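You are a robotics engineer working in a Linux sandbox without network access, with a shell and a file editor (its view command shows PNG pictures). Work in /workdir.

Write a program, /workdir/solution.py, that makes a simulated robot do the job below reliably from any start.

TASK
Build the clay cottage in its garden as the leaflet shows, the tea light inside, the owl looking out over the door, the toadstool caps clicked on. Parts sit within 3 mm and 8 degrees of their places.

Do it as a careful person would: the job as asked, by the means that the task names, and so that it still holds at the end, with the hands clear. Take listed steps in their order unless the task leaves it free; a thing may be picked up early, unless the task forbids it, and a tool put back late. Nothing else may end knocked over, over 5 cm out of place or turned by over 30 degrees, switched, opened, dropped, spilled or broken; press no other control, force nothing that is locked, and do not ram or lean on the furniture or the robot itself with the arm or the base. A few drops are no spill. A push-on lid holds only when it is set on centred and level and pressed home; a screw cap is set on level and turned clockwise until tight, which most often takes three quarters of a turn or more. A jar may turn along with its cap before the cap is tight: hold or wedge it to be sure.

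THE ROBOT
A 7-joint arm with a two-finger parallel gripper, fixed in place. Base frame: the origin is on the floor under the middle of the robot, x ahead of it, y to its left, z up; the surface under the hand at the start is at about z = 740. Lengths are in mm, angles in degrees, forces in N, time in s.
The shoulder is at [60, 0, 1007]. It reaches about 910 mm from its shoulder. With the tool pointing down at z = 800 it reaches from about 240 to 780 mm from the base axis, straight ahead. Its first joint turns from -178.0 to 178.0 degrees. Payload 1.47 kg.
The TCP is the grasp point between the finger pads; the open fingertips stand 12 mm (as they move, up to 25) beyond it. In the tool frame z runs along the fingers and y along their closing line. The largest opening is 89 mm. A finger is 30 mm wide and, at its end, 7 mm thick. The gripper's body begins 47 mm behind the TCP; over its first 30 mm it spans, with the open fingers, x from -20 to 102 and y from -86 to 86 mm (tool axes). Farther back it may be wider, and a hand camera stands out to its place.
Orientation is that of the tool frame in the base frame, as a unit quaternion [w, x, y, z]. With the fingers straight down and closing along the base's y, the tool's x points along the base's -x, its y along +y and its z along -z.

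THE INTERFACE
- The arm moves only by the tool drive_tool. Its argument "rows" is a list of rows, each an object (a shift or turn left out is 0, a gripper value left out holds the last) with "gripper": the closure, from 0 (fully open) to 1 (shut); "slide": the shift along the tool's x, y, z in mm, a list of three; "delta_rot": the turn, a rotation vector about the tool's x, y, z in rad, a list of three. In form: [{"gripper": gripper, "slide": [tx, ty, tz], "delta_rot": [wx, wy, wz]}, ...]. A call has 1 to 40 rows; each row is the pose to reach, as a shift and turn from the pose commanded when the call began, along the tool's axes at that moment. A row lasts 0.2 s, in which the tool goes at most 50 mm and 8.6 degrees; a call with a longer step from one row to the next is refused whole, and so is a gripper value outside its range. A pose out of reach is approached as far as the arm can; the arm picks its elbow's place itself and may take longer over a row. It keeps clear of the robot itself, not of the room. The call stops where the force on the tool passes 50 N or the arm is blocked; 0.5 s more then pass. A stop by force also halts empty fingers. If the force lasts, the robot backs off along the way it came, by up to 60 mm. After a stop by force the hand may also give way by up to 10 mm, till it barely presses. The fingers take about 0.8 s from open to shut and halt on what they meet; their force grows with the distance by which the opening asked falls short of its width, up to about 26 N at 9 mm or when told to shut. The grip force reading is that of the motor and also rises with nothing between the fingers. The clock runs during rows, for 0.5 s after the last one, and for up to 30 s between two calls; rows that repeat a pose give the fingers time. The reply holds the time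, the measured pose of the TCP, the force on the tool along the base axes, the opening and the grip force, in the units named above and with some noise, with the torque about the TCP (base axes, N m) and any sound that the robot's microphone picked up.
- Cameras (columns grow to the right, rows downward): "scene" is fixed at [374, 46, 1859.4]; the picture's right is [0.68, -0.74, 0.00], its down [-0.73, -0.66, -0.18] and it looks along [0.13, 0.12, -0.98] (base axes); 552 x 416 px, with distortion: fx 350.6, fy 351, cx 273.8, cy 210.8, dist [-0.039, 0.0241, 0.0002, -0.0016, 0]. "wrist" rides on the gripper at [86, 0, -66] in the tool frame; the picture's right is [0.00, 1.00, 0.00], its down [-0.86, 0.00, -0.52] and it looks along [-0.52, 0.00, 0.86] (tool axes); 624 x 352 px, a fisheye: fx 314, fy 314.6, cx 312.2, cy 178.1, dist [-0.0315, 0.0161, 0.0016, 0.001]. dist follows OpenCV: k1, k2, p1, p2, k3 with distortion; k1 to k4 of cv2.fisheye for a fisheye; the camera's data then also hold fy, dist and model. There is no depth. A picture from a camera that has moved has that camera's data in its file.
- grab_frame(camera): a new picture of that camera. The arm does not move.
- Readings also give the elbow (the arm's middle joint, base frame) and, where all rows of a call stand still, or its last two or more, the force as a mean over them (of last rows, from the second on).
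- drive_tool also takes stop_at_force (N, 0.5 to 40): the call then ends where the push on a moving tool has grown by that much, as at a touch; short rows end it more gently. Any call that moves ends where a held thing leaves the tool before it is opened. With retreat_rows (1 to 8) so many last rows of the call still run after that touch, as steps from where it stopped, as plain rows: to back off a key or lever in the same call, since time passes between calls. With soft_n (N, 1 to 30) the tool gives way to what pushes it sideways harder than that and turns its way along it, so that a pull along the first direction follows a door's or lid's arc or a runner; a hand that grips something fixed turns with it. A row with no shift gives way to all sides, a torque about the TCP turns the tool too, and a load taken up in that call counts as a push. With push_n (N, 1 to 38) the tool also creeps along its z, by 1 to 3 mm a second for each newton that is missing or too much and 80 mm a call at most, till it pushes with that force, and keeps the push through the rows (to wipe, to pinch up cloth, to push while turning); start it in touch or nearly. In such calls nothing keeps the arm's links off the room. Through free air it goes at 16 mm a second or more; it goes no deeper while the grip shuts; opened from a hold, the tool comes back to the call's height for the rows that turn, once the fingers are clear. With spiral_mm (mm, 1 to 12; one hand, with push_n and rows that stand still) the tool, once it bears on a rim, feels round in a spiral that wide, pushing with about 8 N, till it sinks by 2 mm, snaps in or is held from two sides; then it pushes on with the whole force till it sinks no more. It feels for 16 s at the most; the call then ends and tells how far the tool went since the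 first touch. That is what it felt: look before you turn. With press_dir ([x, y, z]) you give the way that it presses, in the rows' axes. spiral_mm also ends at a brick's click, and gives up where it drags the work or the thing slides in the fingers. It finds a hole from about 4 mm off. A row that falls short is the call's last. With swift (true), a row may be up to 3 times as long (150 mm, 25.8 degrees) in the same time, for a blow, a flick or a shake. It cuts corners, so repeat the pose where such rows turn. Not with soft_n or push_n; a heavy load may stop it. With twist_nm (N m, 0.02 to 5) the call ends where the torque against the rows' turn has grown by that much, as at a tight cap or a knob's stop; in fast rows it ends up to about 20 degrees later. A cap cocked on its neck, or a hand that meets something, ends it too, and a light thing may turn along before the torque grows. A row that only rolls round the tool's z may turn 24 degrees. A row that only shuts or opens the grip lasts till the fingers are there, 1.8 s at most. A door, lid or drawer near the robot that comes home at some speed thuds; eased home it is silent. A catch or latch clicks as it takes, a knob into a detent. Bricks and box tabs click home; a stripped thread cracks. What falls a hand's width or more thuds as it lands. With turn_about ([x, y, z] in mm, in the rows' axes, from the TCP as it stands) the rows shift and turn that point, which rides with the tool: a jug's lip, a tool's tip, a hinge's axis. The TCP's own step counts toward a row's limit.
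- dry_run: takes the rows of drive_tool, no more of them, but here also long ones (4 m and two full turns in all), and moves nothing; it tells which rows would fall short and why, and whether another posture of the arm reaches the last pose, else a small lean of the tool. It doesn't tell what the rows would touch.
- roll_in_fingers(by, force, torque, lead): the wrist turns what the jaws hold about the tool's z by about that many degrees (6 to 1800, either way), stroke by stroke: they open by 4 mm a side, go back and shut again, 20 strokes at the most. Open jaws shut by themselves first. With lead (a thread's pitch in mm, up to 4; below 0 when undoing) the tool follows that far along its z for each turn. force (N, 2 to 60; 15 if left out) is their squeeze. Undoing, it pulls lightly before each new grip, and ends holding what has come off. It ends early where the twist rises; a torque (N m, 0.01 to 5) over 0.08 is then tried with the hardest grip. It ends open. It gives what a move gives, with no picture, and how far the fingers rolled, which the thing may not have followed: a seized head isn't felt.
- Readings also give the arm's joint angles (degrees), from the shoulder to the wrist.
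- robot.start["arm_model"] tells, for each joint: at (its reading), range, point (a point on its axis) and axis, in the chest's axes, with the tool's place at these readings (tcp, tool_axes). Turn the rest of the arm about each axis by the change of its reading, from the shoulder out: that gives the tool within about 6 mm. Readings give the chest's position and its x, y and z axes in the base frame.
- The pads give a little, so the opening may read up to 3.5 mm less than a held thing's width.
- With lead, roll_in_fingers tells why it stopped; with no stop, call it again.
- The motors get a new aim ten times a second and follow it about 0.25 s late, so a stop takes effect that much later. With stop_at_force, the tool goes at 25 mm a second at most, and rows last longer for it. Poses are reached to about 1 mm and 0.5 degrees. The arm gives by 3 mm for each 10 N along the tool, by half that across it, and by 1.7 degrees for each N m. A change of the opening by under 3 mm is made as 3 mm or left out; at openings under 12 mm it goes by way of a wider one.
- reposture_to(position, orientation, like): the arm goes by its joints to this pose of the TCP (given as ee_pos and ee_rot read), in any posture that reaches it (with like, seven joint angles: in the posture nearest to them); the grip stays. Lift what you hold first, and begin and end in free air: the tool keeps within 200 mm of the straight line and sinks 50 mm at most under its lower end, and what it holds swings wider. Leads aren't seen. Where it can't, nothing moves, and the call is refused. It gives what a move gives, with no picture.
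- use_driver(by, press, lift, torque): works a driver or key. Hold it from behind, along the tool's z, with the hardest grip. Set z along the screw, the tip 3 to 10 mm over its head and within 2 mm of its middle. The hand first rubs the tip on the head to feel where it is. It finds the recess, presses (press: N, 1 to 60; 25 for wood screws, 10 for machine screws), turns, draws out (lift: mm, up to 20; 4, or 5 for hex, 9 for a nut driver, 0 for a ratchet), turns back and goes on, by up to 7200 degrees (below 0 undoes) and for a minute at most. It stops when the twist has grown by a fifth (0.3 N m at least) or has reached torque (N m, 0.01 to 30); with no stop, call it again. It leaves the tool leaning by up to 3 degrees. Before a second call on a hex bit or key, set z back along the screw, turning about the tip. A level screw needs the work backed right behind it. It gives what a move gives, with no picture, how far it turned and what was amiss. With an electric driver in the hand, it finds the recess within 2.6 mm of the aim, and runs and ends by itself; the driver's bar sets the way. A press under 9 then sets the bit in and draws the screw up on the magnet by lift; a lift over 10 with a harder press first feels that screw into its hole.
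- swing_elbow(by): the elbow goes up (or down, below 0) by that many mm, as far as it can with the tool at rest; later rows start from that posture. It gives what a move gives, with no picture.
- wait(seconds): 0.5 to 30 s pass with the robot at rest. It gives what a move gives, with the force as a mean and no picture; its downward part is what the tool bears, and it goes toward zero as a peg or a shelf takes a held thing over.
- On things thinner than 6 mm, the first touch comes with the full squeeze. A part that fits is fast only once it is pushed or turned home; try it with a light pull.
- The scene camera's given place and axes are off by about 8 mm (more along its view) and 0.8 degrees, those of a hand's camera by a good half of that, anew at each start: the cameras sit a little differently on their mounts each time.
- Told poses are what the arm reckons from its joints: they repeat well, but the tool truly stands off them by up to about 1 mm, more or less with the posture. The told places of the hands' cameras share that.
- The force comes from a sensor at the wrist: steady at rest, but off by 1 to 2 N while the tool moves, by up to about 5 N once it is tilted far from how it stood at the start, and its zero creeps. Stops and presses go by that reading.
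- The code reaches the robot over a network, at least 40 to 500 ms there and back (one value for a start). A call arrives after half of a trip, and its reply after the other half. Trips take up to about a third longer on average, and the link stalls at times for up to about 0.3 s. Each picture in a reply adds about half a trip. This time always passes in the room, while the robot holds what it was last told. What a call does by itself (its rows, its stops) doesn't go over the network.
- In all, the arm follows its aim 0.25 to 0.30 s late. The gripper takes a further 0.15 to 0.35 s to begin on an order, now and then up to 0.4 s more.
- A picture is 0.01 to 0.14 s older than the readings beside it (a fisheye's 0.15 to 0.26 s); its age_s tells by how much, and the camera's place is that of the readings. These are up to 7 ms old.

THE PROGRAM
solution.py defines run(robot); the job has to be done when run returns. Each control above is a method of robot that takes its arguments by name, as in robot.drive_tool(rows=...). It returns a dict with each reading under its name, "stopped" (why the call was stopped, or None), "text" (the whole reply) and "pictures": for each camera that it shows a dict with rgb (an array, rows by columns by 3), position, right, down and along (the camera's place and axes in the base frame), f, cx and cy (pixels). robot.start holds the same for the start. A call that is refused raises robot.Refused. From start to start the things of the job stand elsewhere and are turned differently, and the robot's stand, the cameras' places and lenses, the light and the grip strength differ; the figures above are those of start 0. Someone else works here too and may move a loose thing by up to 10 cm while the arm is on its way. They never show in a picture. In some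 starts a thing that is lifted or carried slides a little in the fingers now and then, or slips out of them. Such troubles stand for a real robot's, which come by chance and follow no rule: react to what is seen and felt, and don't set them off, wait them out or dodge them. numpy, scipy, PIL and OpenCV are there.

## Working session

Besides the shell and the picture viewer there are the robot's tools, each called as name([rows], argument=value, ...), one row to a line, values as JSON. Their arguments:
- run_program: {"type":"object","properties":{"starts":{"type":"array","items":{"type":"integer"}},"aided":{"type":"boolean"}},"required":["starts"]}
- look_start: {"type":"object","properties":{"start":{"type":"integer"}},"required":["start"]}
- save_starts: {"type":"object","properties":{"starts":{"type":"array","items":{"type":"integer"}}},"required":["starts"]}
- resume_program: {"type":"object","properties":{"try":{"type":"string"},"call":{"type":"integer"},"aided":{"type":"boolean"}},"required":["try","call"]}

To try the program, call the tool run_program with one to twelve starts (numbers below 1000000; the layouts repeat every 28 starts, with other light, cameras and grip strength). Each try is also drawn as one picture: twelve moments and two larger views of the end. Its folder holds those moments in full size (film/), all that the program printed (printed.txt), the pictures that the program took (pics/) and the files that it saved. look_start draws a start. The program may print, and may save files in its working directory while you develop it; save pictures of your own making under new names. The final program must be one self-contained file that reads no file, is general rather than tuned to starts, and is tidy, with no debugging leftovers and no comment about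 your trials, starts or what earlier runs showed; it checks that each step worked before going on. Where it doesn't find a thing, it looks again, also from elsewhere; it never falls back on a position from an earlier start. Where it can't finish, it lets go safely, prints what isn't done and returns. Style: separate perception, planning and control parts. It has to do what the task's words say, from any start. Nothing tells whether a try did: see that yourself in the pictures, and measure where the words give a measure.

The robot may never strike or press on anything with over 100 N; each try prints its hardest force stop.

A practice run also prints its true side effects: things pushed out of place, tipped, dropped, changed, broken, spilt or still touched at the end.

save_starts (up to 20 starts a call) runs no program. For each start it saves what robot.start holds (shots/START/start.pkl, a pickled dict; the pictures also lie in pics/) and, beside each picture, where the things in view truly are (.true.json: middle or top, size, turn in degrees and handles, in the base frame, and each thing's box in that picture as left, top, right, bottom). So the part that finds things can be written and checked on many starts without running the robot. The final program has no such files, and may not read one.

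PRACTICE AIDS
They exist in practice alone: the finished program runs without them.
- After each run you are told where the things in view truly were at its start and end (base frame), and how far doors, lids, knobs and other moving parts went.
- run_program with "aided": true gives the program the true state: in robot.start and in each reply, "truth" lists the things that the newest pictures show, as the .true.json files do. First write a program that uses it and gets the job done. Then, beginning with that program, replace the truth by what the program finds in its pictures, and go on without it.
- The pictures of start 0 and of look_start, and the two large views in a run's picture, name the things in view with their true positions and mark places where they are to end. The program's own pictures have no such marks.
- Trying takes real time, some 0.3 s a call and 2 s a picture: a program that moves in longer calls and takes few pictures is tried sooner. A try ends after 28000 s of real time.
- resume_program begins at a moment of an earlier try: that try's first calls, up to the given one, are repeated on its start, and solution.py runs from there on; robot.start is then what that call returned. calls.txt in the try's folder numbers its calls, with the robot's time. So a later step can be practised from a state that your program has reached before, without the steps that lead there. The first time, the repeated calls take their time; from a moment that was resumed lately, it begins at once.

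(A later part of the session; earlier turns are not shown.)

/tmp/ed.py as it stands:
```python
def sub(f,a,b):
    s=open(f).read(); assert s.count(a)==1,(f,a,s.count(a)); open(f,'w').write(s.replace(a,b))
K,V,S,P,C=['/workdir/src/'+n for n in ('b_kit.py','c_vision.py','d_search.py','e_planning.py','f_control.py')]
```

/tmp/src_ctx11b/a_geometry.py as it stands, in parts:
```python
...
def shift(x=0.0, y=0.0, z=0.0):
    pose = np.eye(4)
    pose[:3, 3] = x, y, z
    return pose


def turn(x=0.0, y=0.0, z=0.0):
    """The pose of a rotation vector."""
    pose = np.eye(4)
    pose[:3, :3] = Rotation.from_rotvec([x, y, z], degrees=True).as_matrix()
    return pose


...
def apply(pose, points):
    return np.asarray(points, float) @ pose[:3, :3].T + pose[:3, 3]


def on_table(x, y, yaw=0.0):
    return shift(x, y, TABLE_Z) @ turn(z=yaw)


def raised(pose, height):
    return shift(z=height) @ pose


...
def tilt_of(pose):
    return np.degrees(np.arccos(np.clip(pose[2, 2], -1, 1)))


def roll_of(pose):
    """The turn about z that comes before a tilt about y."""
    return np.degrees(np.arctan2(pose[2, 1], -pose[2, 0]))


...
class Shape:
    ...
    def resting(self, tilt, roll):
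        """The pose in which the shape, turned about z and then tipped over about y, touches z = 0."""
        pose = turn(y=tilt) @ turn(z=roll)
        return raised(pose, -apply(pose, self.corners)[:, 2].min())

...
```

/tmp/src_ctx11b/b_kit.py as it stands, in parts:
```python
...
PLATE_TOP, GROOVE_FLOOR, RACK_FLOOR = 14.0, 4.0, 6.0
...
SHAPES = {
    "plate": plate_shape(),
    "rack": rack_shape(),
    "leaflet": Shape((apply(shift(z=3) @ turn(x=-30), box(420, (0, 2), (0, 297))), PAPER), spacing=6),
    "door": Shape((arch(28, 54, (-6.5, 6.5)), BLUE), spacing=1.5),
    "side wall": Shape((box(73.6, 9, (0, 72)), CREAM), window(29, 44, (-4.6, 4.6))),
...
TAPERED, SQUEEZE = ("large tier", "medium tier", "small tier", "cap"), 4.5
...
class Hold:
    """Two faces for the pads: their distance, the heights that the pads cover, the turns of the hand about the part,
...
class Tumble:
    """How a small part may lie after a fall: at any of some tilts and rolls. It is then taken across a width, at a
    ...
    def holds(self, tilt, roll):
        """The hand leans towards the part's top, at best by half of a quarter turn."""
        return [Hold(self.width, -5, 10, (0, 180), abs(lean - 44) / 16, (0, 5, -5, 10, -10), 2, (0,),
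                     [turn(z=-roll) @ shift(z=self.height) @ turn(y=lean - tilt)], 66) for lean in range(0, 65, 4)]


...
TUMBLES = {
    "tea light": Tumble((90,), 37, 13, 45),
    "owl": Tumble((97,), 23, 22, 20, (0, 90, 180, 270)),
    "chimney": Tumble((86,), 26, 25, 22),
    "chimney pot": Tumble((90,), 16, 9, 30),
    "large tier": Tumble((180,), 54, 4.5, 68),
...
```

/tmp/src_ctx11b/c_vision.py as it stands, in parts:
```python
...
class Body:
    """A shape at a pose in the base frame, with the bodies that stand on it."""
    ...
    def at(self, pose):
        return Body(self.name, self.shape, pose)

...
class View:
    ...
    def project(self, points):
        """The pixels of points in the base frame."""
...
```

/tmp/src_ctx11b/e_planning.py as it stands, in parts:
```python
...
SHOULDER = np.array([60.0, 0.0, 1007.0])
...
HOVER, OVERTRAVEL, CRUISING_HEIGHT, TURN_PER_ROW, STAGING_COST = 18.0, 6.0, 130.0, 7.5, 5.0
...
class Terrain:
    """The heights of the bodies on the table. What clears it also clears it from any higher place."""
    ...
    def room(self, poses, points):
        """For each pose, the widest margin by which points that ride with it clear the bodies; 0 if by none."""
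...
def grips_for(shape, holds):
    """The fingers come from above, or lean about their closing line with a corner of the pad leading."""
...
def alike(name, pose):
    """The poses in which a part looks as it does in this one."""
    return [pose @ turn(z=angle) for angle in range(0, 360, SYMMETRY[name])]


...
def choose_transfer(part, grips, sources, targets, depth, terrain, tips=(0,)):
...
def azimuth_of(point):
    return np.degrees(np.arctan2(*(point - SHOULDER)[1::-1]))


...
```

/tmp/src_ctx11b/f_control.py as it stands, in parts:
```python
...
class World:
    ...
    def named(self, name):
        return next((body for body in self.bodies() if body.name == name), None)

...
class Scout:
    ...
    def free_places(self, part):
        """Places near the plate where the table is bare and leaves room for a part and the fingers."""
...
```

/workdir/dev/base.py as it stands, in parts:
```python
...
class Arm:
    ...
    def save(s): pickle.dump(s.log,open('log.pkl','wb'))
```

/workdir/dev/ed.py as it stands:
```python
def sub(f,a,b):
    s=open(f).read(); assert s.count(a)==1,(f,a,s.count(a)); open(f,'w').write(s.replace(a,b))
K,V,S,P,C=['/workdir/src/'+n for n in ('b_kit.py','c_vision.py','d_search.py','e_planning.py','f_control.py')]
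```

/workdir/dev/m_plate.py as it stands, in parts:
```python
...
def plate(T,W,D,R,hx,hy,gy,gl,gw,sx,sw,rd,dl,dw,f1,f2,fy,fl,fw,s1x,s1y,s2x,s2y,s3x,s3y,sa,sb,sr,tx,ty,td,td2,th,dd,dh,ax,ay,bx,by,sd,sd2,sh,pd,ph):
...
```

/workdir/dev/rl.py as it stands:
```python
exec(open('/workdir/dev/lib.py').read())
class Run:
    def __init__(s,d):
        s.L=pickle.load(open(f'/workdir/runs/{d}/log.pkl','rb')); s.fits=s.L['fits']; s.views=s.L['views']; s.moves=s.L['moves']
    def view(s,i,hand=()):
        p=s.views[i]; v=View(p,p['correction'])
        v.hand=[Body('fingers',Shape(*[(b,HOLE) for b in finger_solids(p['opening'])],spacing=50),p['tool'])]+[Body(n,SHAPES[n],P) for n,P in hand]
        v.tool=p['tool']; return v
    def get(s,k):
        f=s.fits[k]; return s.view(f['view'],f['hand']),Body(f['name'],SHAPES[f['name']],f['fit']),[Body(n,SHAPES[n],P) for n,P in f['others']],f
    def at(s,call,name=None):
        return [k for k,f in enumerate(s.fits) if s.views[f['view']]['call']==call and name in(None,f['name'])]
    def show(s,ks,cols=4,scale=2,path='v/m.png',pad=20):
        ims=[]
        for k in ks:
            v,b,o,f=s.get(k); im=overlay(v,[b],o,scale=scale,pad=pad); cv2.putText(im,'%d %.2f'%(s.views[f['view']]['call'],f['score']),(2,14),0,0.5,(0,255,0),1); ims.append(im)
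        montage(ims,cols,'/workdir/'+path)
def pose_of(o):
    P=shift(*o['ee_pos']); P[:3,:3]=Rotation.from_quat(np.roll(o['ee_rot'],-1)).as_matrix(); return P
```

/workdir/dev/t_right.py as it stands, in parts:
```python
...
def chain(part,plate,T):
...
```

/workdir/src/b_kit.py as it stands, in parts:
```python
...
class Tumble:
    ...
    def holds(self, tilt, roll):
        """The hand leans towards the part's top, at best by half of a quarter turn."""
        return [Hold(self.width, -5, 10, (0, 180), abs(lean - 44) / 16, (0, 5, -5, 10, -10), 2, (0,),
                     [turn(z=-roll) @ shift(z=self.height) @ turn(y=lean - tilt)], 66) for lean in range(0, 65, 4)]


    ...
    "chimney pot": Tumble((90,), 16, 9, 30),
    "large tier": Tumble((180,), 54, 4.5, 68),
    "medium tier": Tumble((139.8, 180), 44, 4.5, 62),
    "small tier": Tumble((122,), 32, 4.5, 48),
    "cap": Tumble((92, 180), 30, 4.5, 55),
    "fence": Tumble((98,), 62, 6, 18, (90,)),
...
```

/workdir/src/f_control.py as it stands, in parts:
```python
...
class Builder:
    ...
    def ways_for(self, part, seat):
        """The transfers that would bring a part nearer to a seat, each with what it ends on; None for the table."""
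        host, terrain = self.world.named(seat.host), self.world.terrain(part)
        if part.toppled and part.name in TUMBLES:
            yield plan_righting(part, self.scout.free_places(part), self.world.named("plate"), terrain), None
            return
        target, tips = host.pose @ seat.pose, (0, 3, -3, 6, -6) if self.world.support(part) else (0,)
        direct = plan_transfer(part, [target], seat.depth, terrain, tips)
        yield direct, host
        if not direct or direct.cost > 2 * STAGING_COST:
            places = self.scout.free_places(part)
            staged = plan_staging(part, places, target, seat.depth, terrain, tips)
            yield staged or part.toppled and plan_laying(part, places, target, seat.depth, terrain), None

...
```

```bash
cd /workdir && cat dev/t_right.py; sed -n '/^def beside_plate/,/^def plan_press/p' src/e_planning.py
```

```text
exec(open('/workdir/dev/rl.py').read())
def places_for(part,plate,T):
    az=azimuth_of(plate.middle)
    places=np.array([from_polar(az+s,r,TABLE_Z,0,0,0)[:3,3] for s in range(-75,76,5) for r in range(380,621,30)])
    disc=lathe([(sh*min(part.shape.radius+35,85),0) for sh in (0.4,0.8,1.2,1.6,2)])
    places=places[T.room([shift(*p) for p in places],disc+(0,0,1))>=12]
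    return places[np.argsort(np.linalg.norm(places-part.middle,axis=1))][:6]
def chain(part,plate,T):
    out=[]; t=time.time()
    for k in range(4):
        tr=plan_righting(part,places_for(part,plate,T),T)
        if not tr: out.append('NONE'); break
        tl=tilt_of(tr.target); gap=apply(tr.target,part.shape.corners)[:,2].min()-740
        out.append('%d(%d>%d c%.0f gap %.0f)'%(round(tl),180-tilt_of(tr.source@tr.grip.tool),180-tilt_of(tr.target@tr.grip.tool),tr.cost,max(gap-6,0))); part=part.at(tr.target)
        if tl<=TUMBLES[part.name].tipping+.1: break
    return ' '.join(out)+' %.0fs'%(time.time()-t)
if __name__=='__main__' and sys.argv[1:]:
  for run in sys.argv[1:]:
    B=[Body(n,SHAPES[n],P) for n,P in pickle.load(open(f'/tmp/tumbled_{run}.pkl','rb'))]; plate=[b for b in B if b.name=='plate'][0]
    for part in B:
        if part.name in TUMBLES and part.toppled:
            print(run,part.name,round(tilt_of(part.pose)),'r',round(np.hypot(*(part.middle-SHOULDER)[:2])),chain(part,plate,Terrain([b for b in B if b is not part])),flush=True)
def beside_plate(plate, gap):
    """Places along the plate's four sides, at a gap from them, with x pointing at the plate."""
    return [plate.pose @ turn(z=90 * side) @ shift(-plate.shape.high[side % 2] - gap, along)
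            for side in range(4) for along in (-50, 0, 50)]


def plan_righting(part, places, plate, terrain):
    """The next transfer for a tumbled part, or None.

    It is let go on its foot or its rim, or just above, so that it comes to stand. If the hand can't turn it that far,
    it is laid down with its top towards the shoulder, where a new grip may. A cap won't stay on its rim by itself, so
    its top is set against the plate.
    """
    tumble, tilt = TUMBLES[part.name], tilt_of(part.pose)
    roll, sources = (roll_of(part.pose), [part.pose]) if tilt < 165 else (0, alike(part.name, part.pose))
    grips = grips_for(part.shape, tumble.holds(tilt, roll))

    def plan(new_tilt, gap, turns):
        pose = raised(part.shape.resting(new_tilt, roll), gap)
        targets = [on_table(*place[:2], azimuth_of(place) + angle) @ pose for place in places for angle in turns]
        return choose_transfer(part, grips, sources, targets, 0, terrain) if targets else None

    for gap, share in itertools.product((0, 4, 8, 16, 24), (0, 0.3, 0.6, 0.8, 1)):
        transfer = plan(share * tumble.tipping, gap, range(0, 360, 30))
        if transfer:
            transfer.target = raised(transfer.target, OVERTRAVEL * bool(gap))
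            return transfer
    if part.name == "cap" and tilt > 135:
        propped = [place @ part.shape.resting(90, roll) for place in beside_plate(plate, part.shape.high[2] + 1)]
        transfer = choose_transfer(part, grips, sources, propped, 0, terrain)
        if transfer:
            return transfer
    return next(filter(None, (plan(rest, 0, (150, 180, 210)) for rest in tumble.tilts)), None)


def plan_press(part, terrain):
```

```bash
cd /workdir && cat > /tmp/e6.py <<'EOF'
exec(open('/workdir/dev/ed.py').read())
s=open(P).read()
a=s.index('def beside_plate'); b=s.index('def plan_press')
s=s[:a]+'''def propped(plate, shape, roll):
    """Poses in which a round part stands on its rim, with its top a hair from one of the plate's four sides."""
    on_rim = shape.resting(90, roll)
    points = apply(on_rim, shape.points)
    gap = points[points[:, 2] < PLATE_TOP, 0].max() + 1
    return [plate.pose @ turn(z=90 * side) @ shift(-plate.shape.high[side % 2] - gap, along) @ on_rim
            for side in range(4) for along in (-50, -25, 0, 25, 50)]


def plan_righting(part, places, plate, terrain):
    """The next transfer for a tumbled part, or None.

    It is let go on its foot or its rim, or just above, so that it comes to stand. If the hand can't turn it that far,
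    it is readied for a new grip: propped against the plate, or laid down with its top towards the shoulder.
    """
    tumble, tilt = TUMBLES[part.name], tilt_of(part.pose)
    roll, sources = (roll_of(part.pose), [part.pose]) if tilt < 165 else (0, alike(part.name, part.pose))
    grips = grips_for(part.shape, tumble.holds(tilt, roll))

    def plan(targets):
        return choose_transfer(part, grips, sources, targets, 0, terrain) if targets else None

    def poses(new_tilt, gap, turns):
        pose = raised(part.shape.resting(new_tilt, roll), gap)
        return [on_table(*place[:2], azimuth_of(place) + angle) @ pose for place in places for angle in turns]

    for gap, share in itertools.product((0, 4, 8), (0, 0.3, 0.6, 0.8, 1)):
        transfer = plan(poses(share * tumble.tipping, gap, range(0, 360, 30)))
        if transfer:
            transfer.target = raised(transfer.target, OVERTRAVEL * bool(gap))
            return transfer
    halfway = [propped(plate, part.shape, roll)] if part.name in TAPERED and tilt > 110 else []
    return next(filter(None, map(plan, halfway + [poses(rest, 0, (150, 180, 210)) for rest in tumble.tilts])), None)


'''+s[b:]
open(P,'w').write(s)
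sub(K,'Tumble((180,), 54, 4.5, 68)','Tumble((180, 92), 54, 4.5, 60)')
sub(K,'Tumble((139.8, 180), 44, 4.5, 62)','Tumble((139.8, 180, 92), 44, 4.5, 56)')
sub(K,'Tumble((122,), 32, 4.5, 48)','Tumble((122, 96), 32, 4.5, 48)')
sub(K,'Tumble((92, 180), 30, 4.5, 55)','Tumble((180, 92), 30, 4.5, 50)')
EOF
python3 /tmp/e6.py && sed -i 's/plan_righting(part,places_for(part,plate,T),T)/plan_righting(part,places_for(part,plate,T),plate,T)/' dev/t_right.py && cat > dev/t_right2.py <<'EOF'
import sys
ARGS=sys.argv[1:]; sys.argv=sys.argv[:1]
exec(open('/workdir/dev/t_right.py').read())
rng=np.random.default_rng(int(ARGS[0]))
R=Run(ARGS[1])
f=[f for f in R.fits if f['name']=='large tier' and len(f['others'])>3][0]
B=[Body(n,SHAPES[n],P) for n,P in f['others']]; plate=[b for b in B if b.name=='plate'][0]
T=Terrain(B)
for name,tilt in (('large tier',180),('medium tier',180),('medium tier',139.8),('small tier',122),('cap',180)):
  for k in range(2):
    while True:
        p=f['fit'][:2,3]+rng.normal(0,70,2); pose=on_table(*p,rng.uniform(0,360))@SHAPES[name].resting(tilt,0)
        if T.room([pose],SHAPES[name].points)[0]>=6 or T.room([raised(pose,1)],SHAPES[name].points)[0]>=6: break
    part=Body(name,SHAPES[name],pose)
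    print(ARGS[1],name,tilt,'r',round(np.hypot(*(part.middle-SHOULDER)[:2])),chain(part,plate,T),flush=True)
EOF
nproc; (for a in "1 058_start180" "2 058_start178" "3 031_start159" "4 027_start153"; do timeout 550 python3 dev/t_right2.py $a > /tmp/tr_${a%% *}.txt 2>&1 & done; wait); cat /tmp/tr_?.txt
```

```text
2
058_start180 large tier 180 r 872 90(56>34 c2 gap 0) 36(23>29 c1 gap 0) 9s
058_start180 large tier 180 r 868 90(56>34 c1 gap 0) 36(23>29 c1 gap 0) 10s
058_start180 medium tier 180 r 848 90(52>37 c1 gap 0) 45(11>33 c4 gap 0) 12s
058_start180 medium tier 180 r 816 90(51>37 c1 gap 0) 45(11>33 c4 gap 0) 14s
058_start180 medium tier 139.8 r 801 NONE 3s
058_start180 medium tier 139.8 r 823 NONE 3s
058_start180 small tier 122 r 774 29(28>65 c5 gap 0) 3s
058_start180 small tier 122 r 899 NONE 3s
058_start180 cap 180 r 678 90(64>26 c3 gap 0) 40(27>21 c13 gap 0) 29s
058_start180 cap 180 r 823 90(63>26 c14 gap 0) 40(27>21 c13 gap 0) 13s
058_start178 large tier 180 r 310 90(52>37 c1 gap 0) 48(4>38 c3 gap 0) 41s
058_start178 large tier 180 r 286 90(51>37 c1 gap 0) 48(4>38 c3 gap 0) 33s
058_start178 medium tier 180 r 321 90(51>37 c1 gap 0) 45(12>33 c4 gap 0) 34s
058_start178 medium tier 180 r 318 90(52>37 c1 gap 0) 45(12>33 c4 gap 0) 32s
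058_start178 medium tier 139.8 r 265 90(4>45 c3 gap 0) 34(28>28 c2 gap 0) 5s
058_start178 medium tier 139.8 r 319 56(20>63 c2 gap 0) 2s
058_start178 small tier 122 r 294 29(28>65 c3 gap 0) 3s
058_start178 small tier 122 r 330 29(28>65 c3 gap 0) 3s
058_start178 cap 180 r 285 90(23>65 c3 gap 0) NONE 33s
058_start178 cap 180 r 165 90(24>65 c3 gap 0) NONE 20s
031_start159 large tier 180 r 467 90(52>37 c1 gap 0) 48(3>38 c3 gap 0) 46s
031_start159 large tier 180 r 465 90(52>37 c1 gap 0) 48(3>38 c3 gap 0) 39s
031_start159 medium tier 180 r 458 90(51>37 c1 gap 0) 45(11>33 c4 gap 0) 35s
031_start159 medium tier 180 r 533 90(52>37 c1 gap 0) 45(11>33 c4 gap 0) 34s
031_start159 medium tier 139.8 r 540 45(36>58 c1 gap 0) 3s
031_start159 medium tier 139.8 r 480 45(60>35 c1 gap 0) 3s
031_start159 small tier 122 r 469 38(51>31 c1 gap 0) 3s
031_start159 small tier 122 r 540 29(28>65 c3 gap 0) 2s
031_start159 cap 180 r 553 90(60>29 c3 gap 0) 50(7>32 c5 gap 4) 30s
031_start159 cap 180 r 503 90(59>29 c3 gap 0) 50(7>32 c5 gap 4) 24s
027_start153 large tier 180 r 498 90(52>38 c1 gap 0) 36(23>29 c1 gap 0) 46s
027_start153 large tier 180 r 614 90(52>38 c1 gap 0) 36(23>29 c1 gap 0) 35s
027_start153 medium tier 180 r 624 90(51>38 c1 gap 0) 34(27>28 c2 gap 0) 31s
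027_start153 medium tier 180 r 643 90(51>38 c1 gap 0) 34(27>28 c2 gap 0) 30s
027_start153 medium tier 139.8 r 635 56(20>63 c3 gap 0) 2s
027_start153 medium tier 139.8 r 664 90(8>41 c3 gap 0) 45(11>33 c6 gap 0) 6s
027_start153 small tier 122 r 614 29(28>65 c3 gap 0) 3s
027_start153 small tier 122 r 624 29(28>65 c3 gap 0) 3s
027_start153 cap 180 r 548 90(63>26 c3 gap 0) 40(35>13 c3 gap 0) 33s
027_start153 cap 180 r 657 90(63>26 c3 gap 0) 40(35>13 c3 gap 0) 24s
```

```bash
cd /workdir && cat > /tmp/e7.py <<'EOF'
exec(open('/workdir/dev/ed.py').read())
s=open(P).read()
a=s.index('def propped'); b=s.index('def plan_press')
s=s[:a]+'''class Righting:
    """Plans the transfers that bring a tumbled part back on its foot, at any of some free places on the table."""

    def __init__(self, part, places, terrain):
        self.part, self.places, self.terrain = part, places, terrain
        self.tumble, self.tilt = TUMBLES[part.name], tilt_of(part.pose)
        self.roll = roll_of(part.pose) if self.tilt < 165 else 0
        self.sources = [part.pose] if self.tilt < 165 else alike(part.name, part.pose)
        self.grips = grips_for(part.shape, self.tumble.holds(self.tilt, self.roll))

    def next_transfer(self, plate):
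        """If the hand can't turn the part far enough in one grip, it is readied for a second one; or None."""
        return self.standing() or self.propping(plate) or self.laying()

    def standing(self):
        """The part is let go on its foot or its rim, or just above, so that it comes to stand."""
        for gap, share in itertools.product((0, 4, 8), (0, 0.3, 0.6, 0.8, 1)):
            transfer = self._onto_table(share * self.tumble.tipping, gap, range(0, 360, 30))
            if transfer:
                transfer.target = raised(transfer.target, OVERTRAVEL * bool(gap))
                return transfer
        return None

    def propping(self, plate):
        """A cone or dome is stood on its rim, with its top a hair from a side of the plate."""
        on_rim = self.part.shape.resting(90, self.roll)
        points = apply(on_rim, self.part.shape.points)
        gap = points[points[:, 2] < PLATE_TOP, 0].max() + 1
        for side in range(4) if self.part.name in TAPERED else ():
            middle = plate.pose @ turn(z=90 * side) @ shift(-plate.shape.high[side % 2] - gap)
            transfer = self._to([middle @ shift(y=along) @ on_rim for along in (-50, -25, 0, 25, 50)])
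            if transfer and Righting(self.part.at(transfer.target), self.places, self.terrain).standing():
                return transfer
        return None

    def laying(self):
        """The part is laid down with its top towards the shoulder."""
        return next(filter(None, (self._onto_table(tilt, 0, (150, 180, 210)) for tilt in self.tumble.tilts)), None)

    def _onto_table(self, tilt, gap, turns):
        pose = raised(self.part.shape.resting(tilt, self.roll), gap)
        return self._to([on_table(*place[:2], azimuth_of(place) + angle) @ pose
                         for place in self.places for angle in turns])

    def _to(self, targets):
        return choose_transfer(self.part, self.grips, self.sources, targets, 0, self.terrain) if targets else None


'''+s[b:]
open(P,'w').write(s)
sub(C,'yield plan_righting(part, self.scout.free_places(part), self.world.named("plate"), terrain), None','yield Righting(part, self.scout.free_places(part), terrain).next_transfer(self.world.named("plate")), None')
sub(K,'''        """The hand leans towards the part's top, at best by half of a quarter turn."""
        return [Hold(self.width, -5, 10, (0, 180), abs(lean - 44) / 16, (0, 5, -5, 10, -10), 2, (0,),
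                     [turn(z=-roll) @ shift(z=self.height) @ turn(y=lean - tilt)], 66) for lean in range(0, 65, 4)]
''','''        """At best the hand leans towards the part's top, by half of a quarter turn."""
        return [Hold(self.width, -5, 10, (0, 180), abs(lean - 44) / 16, (0, 5, -5, 10, -10), 2, (0,),
                     [turn(z=-roll) @ shift(z=self.height) @ turn(y=lean - tilt)], 66)
                for lean in (*range(-48, 0, 12), *range(0, 65, 4))]
''')
EOF
python3 /tmp/e7.py && sed -i 's/plan_righting(part,places_for(part,plate,T),plate,T)/Righting(part,places_for(part,plate,T),T).next_transfer(plate)/' dev/t_right.py && (for a in "1 058_start180" "2 058_start178"; do timeout 570 python3 dev/t_right2.py $a > /tmp/tr_${a%% *}.txt 2>&1 & done; wait); cat /tmp/tr_[12].txt
```

```text
058_start180 large tier 180 r 872 90(56>33 c2 gap 0) 48(3>38 c3 gap 0) 7s
058_start180 large tier 180 r 868 90(56>33 c1 gap 0) 48(3>38 c3 gap 0) 6s
058_start180 medium tier 180 r 848 90(52>37 c1 gap 0) 45(11>33 c4 gap 0) 8s
058_start180 medium tier 180 r 816 90(51>37 c1 gap 0) 45(11>33 c4 gap 0) 10s
058_start180 medium tier 139.8 r 801 140(24>24 c5 gap 0) 45(60>35 c1 gap 0) 4s
058_start180 medium tier 139.8 r 823 NONE 2s
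058_start180 small tier 122 r 774 29(28>65 c5 gap 0) 1s
058_start180 small tier 122 r 899 NONE 1s
058_start180 cap 180 r 678 90(64>25 c3 gap 0) 50(7>32 c5 gap 4) 22s
058_start180 cap 180 r 823 90(63>25 c14 gap 0) 50(7>32 c5 gap 4) 12s
058_start178 large tier 180 r 310 90(52>37 c1 gap 0) 48(4>38 c3 gap 0) 26s
058_start178 large tier 180 r 286 90(51>37 c1 gap 0) 48(4>38 c3 gap 0) 21s
058_start178 medium tier 180 r 321 90(51>37 c1 gap 0) 45(12>33 c4 gap 0) 26s
058_start178 medium tier 180 r 318 90(52>37 c1 gap 0) 45(12>33 c4 gap 0) 22s
058_start178 medium tier 139.8 r 265 90(4>45 c3 gap 0) 45(12>33 c4 gap 0) 5s
058_start178 medium tier 139.8 r 319 56(20>63 c2 gap 0) 1s
058_start178 small tier 122 r 294 29(28>65 c3 gap 0) 2s
058_start178 small tier 122 r 330 29(28>65 c3 gap 0) 2s
058_start178 cap 180 r 285 90(23>65 c3 gap 0) 50(8>32 c5 gap 4) 26s
058_start178 cap 180 r 165 90(24>65 c3 gap 0) 50(8>32 c5 gap 4) 16s
```

```bash
cd /workdir && python3 dev/restore.py 031_start159 288 /tmp/j4.py && grep -c "class Righting" solution.py
```

```text
1
```

resume_program(try="029_start159", call=292, aided=true)

```text
start 159: the program ran to its end; ended at 1189 s after 126 calls; force stops 0; side effects: none; picture: runs/073_start159/film.png
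truly, at the start (base frame, mm): garden plate middle [450.0, 243.0, 780.0], turned 156.0 degrees; electric tea light middle [865.0, 114.0, 758.0], turned 43.0 degrees; cottage door middle [266.0, 357.0, 773.0], turned -42.0 degrees; doorway gable middle [372.0, 475.0, 802.0], turned -42.0 degrees; cottage side wall middle [301.0, 396.0, 782.0], turned -42.0 degrees; window gable middle [406.0, 514.0, 802.0], turned -42.0 degrees; cottage side wall middle [335.0, 434.0, 782.0], turned -42.0 degrees; cottage roof middle [734.0, 127.0, 783.0], turned -43.0 degrees; chimney middle [577.0, 75.0, 759.0], turned 71.0 degrees; chimney pot middle [786.0, 39.0, 748.0], turned 180.0 degrees; little owl middle [692.0, 41.0, 759.0], turned -125.0 degrees; large fir tier middle [226.0, 481.0, 750.0], turned -147.0 degrees; medium fir tier middle [529.0, 431.0, 750.0], turned 119.0 degrees; small fir tier middle [407.0, 594.0, 757.0], turned 126.0 degrees; picket fence middle [622.0, 25.0, 759.0], turned 8.0 degrees; picket fence middle [661.0, -120.0, 759.0], turned -79.0 degrees
truly, at the end (base frame, mm): garden plate middle [450.0, 243.0, 780.0], turned 156.0 degrees; window gable middle [462.0, 168.0, 800.0], turned -24.0 degrees; cottage roof middle [478.0, 204.0, 841.0], turned -24.0 degrees; chimney middle [464.0, 172.0, 894.0], turned 156.0 degrees; chimney pot middle [464.0, 172.0, 913.0], turned -167.0 degrees; little owl middle [494.0, 237.0, 894.0], turned 156.0 degrees; large fir tier middle [368.0, 234.0, 780.0], turned 17.0 degrees; medium fir tier middle [529.0, 431.0, 750.0], turned 119.0 degrees; small fir tier middle [407.0, 594.0, 757.0], turned 126.0 degrees; picket fence middle [622.0, 25.0, 759.0], turned 8.0 degrees; picket fence middle [661.0, -120.0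, 759.0], turned -79.0 degrees; toadstool cap middle [615.0, 444.0, 749.0], turned 65.0 degrees; toadstool cap middle [701.0, 286.0, 749.0], turned -54.0 degrees; slab holder middle [336.0, 433.0, 747.0], turned -41.0 degrees
```

```bash
cd /workdir && cut -c1-200 runs/073_start159/notes.txt | grep -v "stock \|racked"
```

```text
[23] TUMBLED large tier 0.79 [281.24 473.78 749.97] 180
[30] NEAR large tier 0.79 [281.53 473.1  749.41] 180
[30]   fit door [-0.36  0.92  0.01 -0.21 -0.07 -0.01] 0.98 50
[30] seated door 0.98
[30] seated owl 0.79
[30] seated chimney pot 0.89
[30] == large tier 0.9 w 54 lean 128 tip 0 STAGING [0.9] 90 0
[37] measure large tier 0.74 [-0.   -0.09 -0.05 -0.06  0.31 -0.48]
[40]   fit large tier [-0.74  0.26 -0.23 -0.    0.    0.  ] 0.77 128
[42] gripped 53.6 54 [ 0.21  0.1   0.12  0.03  0.12 -0.14]
[47] HOVER [('large fir tier', [551.0, 144.0, 785.0], 90, -114.0)]
[47]    believed [550.58 143.56 785.16] 90.0 53.6
[49] lower 3.0 [ 0.07  0.46 -1.4   0.01  0.08 -0.02] 
[52] LEFT [('large fir tier', [554.0, 147.0, 766.0], 94, -110.0)]
[64] NEAR large tier 0.72 [552.88 147.89 766.67] 92
[64] == large tier 4.0 w 54 lean 84 tip 0 STAGING [4.0] 48 0
[76] measure large tier 0.78 [ 1.2   0.18 -0.22 -0.02 -0.45  0.98]
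[80]   fit large tier [-0.15 -0.04  0.04  0.    0.   -0.  ] 0.35 193
[82] gripped 52.5 54 [-0.02  0.03  0.08  0.23  0.1  -0.11]
[87] HOVER [('large fir tier', [226.0, 497.0, 784.0], 51, -22.0)]
[87]    believed [226.2  496.36 784.18] 48.0 52.5
[89] lower 3.0 [-0.32  0.17 -0.04  0.12 -0.03 -0.18] 
[92] LEFT [('large fir tier', [222.0, 513.0, 750.0], 0, -34.0)]
[99] NEAR large tier 0.89 [223.01 512.42 750.17] 0
[99] == large tier 0.2 w 54 lean 0 tip 0  [0.2] 0 30
[102]   fit large tier [ 0.35 -0.05  0.   -0.   -0.   -0.  ] 0.99 206
[105]   fit large tier [-0.08  0.06  0.05 -0.   -0.    0.  ] 0.91 208
[107] gripped 52.9 54 [-0.29 -0.3  -0.08  0.06 -0.08  0.04]
[112]   fit plate [-0.64  0.08 -0.02  0.   -0.    0.01] 0.94 441
[112] probe [0. 0. 0.]
[113] HOVER [('large fir tier', [367.0, 235.0, 848.0], 0, 17.0)]
[113]    believed [367.01 233.96 847.82] 0.3 52.9
[116] lower 3.0 [ 0.12  0.42  0.16  0.12 -0.05 -0.23] 
[119] LEFT [('large fir tier', [368.0, 234.0, 780.0], 0, 17.0)]
[122]   fit plate [ 0.02 -0.11 -0.05  0.   -0.   -0.02] 0.89 429
[122]   fit large tier [-0.56 -0.17  0.    0.   -0.    0.  ] 0.88 192
[125] cpu 75 s
```

```bash
cd /workdir && cp -r src /tmp/src_ctx11c && cat > /tmp/v1.py <<'EOF'
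exec(open('/workdir/dev/rl.py').read())
from PIL import Image
def crop(R,call,p):
    i=min(range(len(R.views)),key=lambda k:abs(R.views[k]['call']-call)); v=R.view(i); x,y=v.project(np.array([p],float))[0].astype(int)
    return Image.fromarray(v.rgb).crop((x-36,y-36,x+36,y+36)).resize((288,288),Image.BICUBIC)
R=Run('062_start184'); R2=Run('058_start180')
ims=[crop(R,c,(376,105,748)) for c in (48,51,55,280)]+[crop(R,c,(467,383,748)) for c in (298,302,305)]
f=[f for f in R2.fits if f['name']=='chimney pot']
ims+=[crop(R2,R2.views[x['view']]['call'],x['fit'][:3,3]+(0,0,8)) for x in f[:3]]
W=Image.new('RGB',(288*5,288*2))
for k,im in enumerate(ims): W.paste(im,(288*(k%5),288*(k//5)))
W.save('/workdir/v/pot.png')
EOF
python3 /tmp/v1.py
```

```text
(no output)
```

View /workdir/v/pot.png

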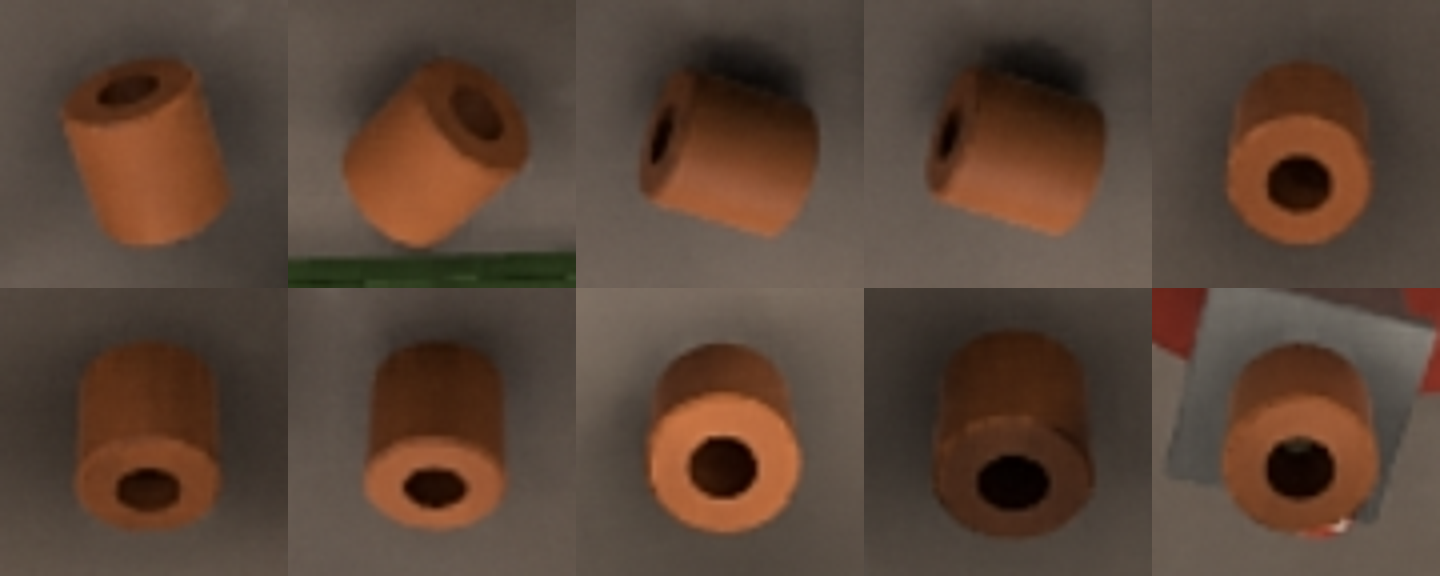

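```bash
cd /workdir && python3 dev/final.py && cp solution.py /tmp/final_v3.py && python3 -c "import ast;ast.parse(open('solution.py').read())" && grep -n "truth\|open(\|pickle\|note(" solution.py; df -h /workdir | tail -1; free -m | head -2
```

```text
once only: ['run', '__len__']
2182 lines; long: []
/dev/vda        252G  9.6G   72G  12% /
               total        used        free      shared  buff/cache   available
Mem:            3984         395        3305          13         522        3589
```

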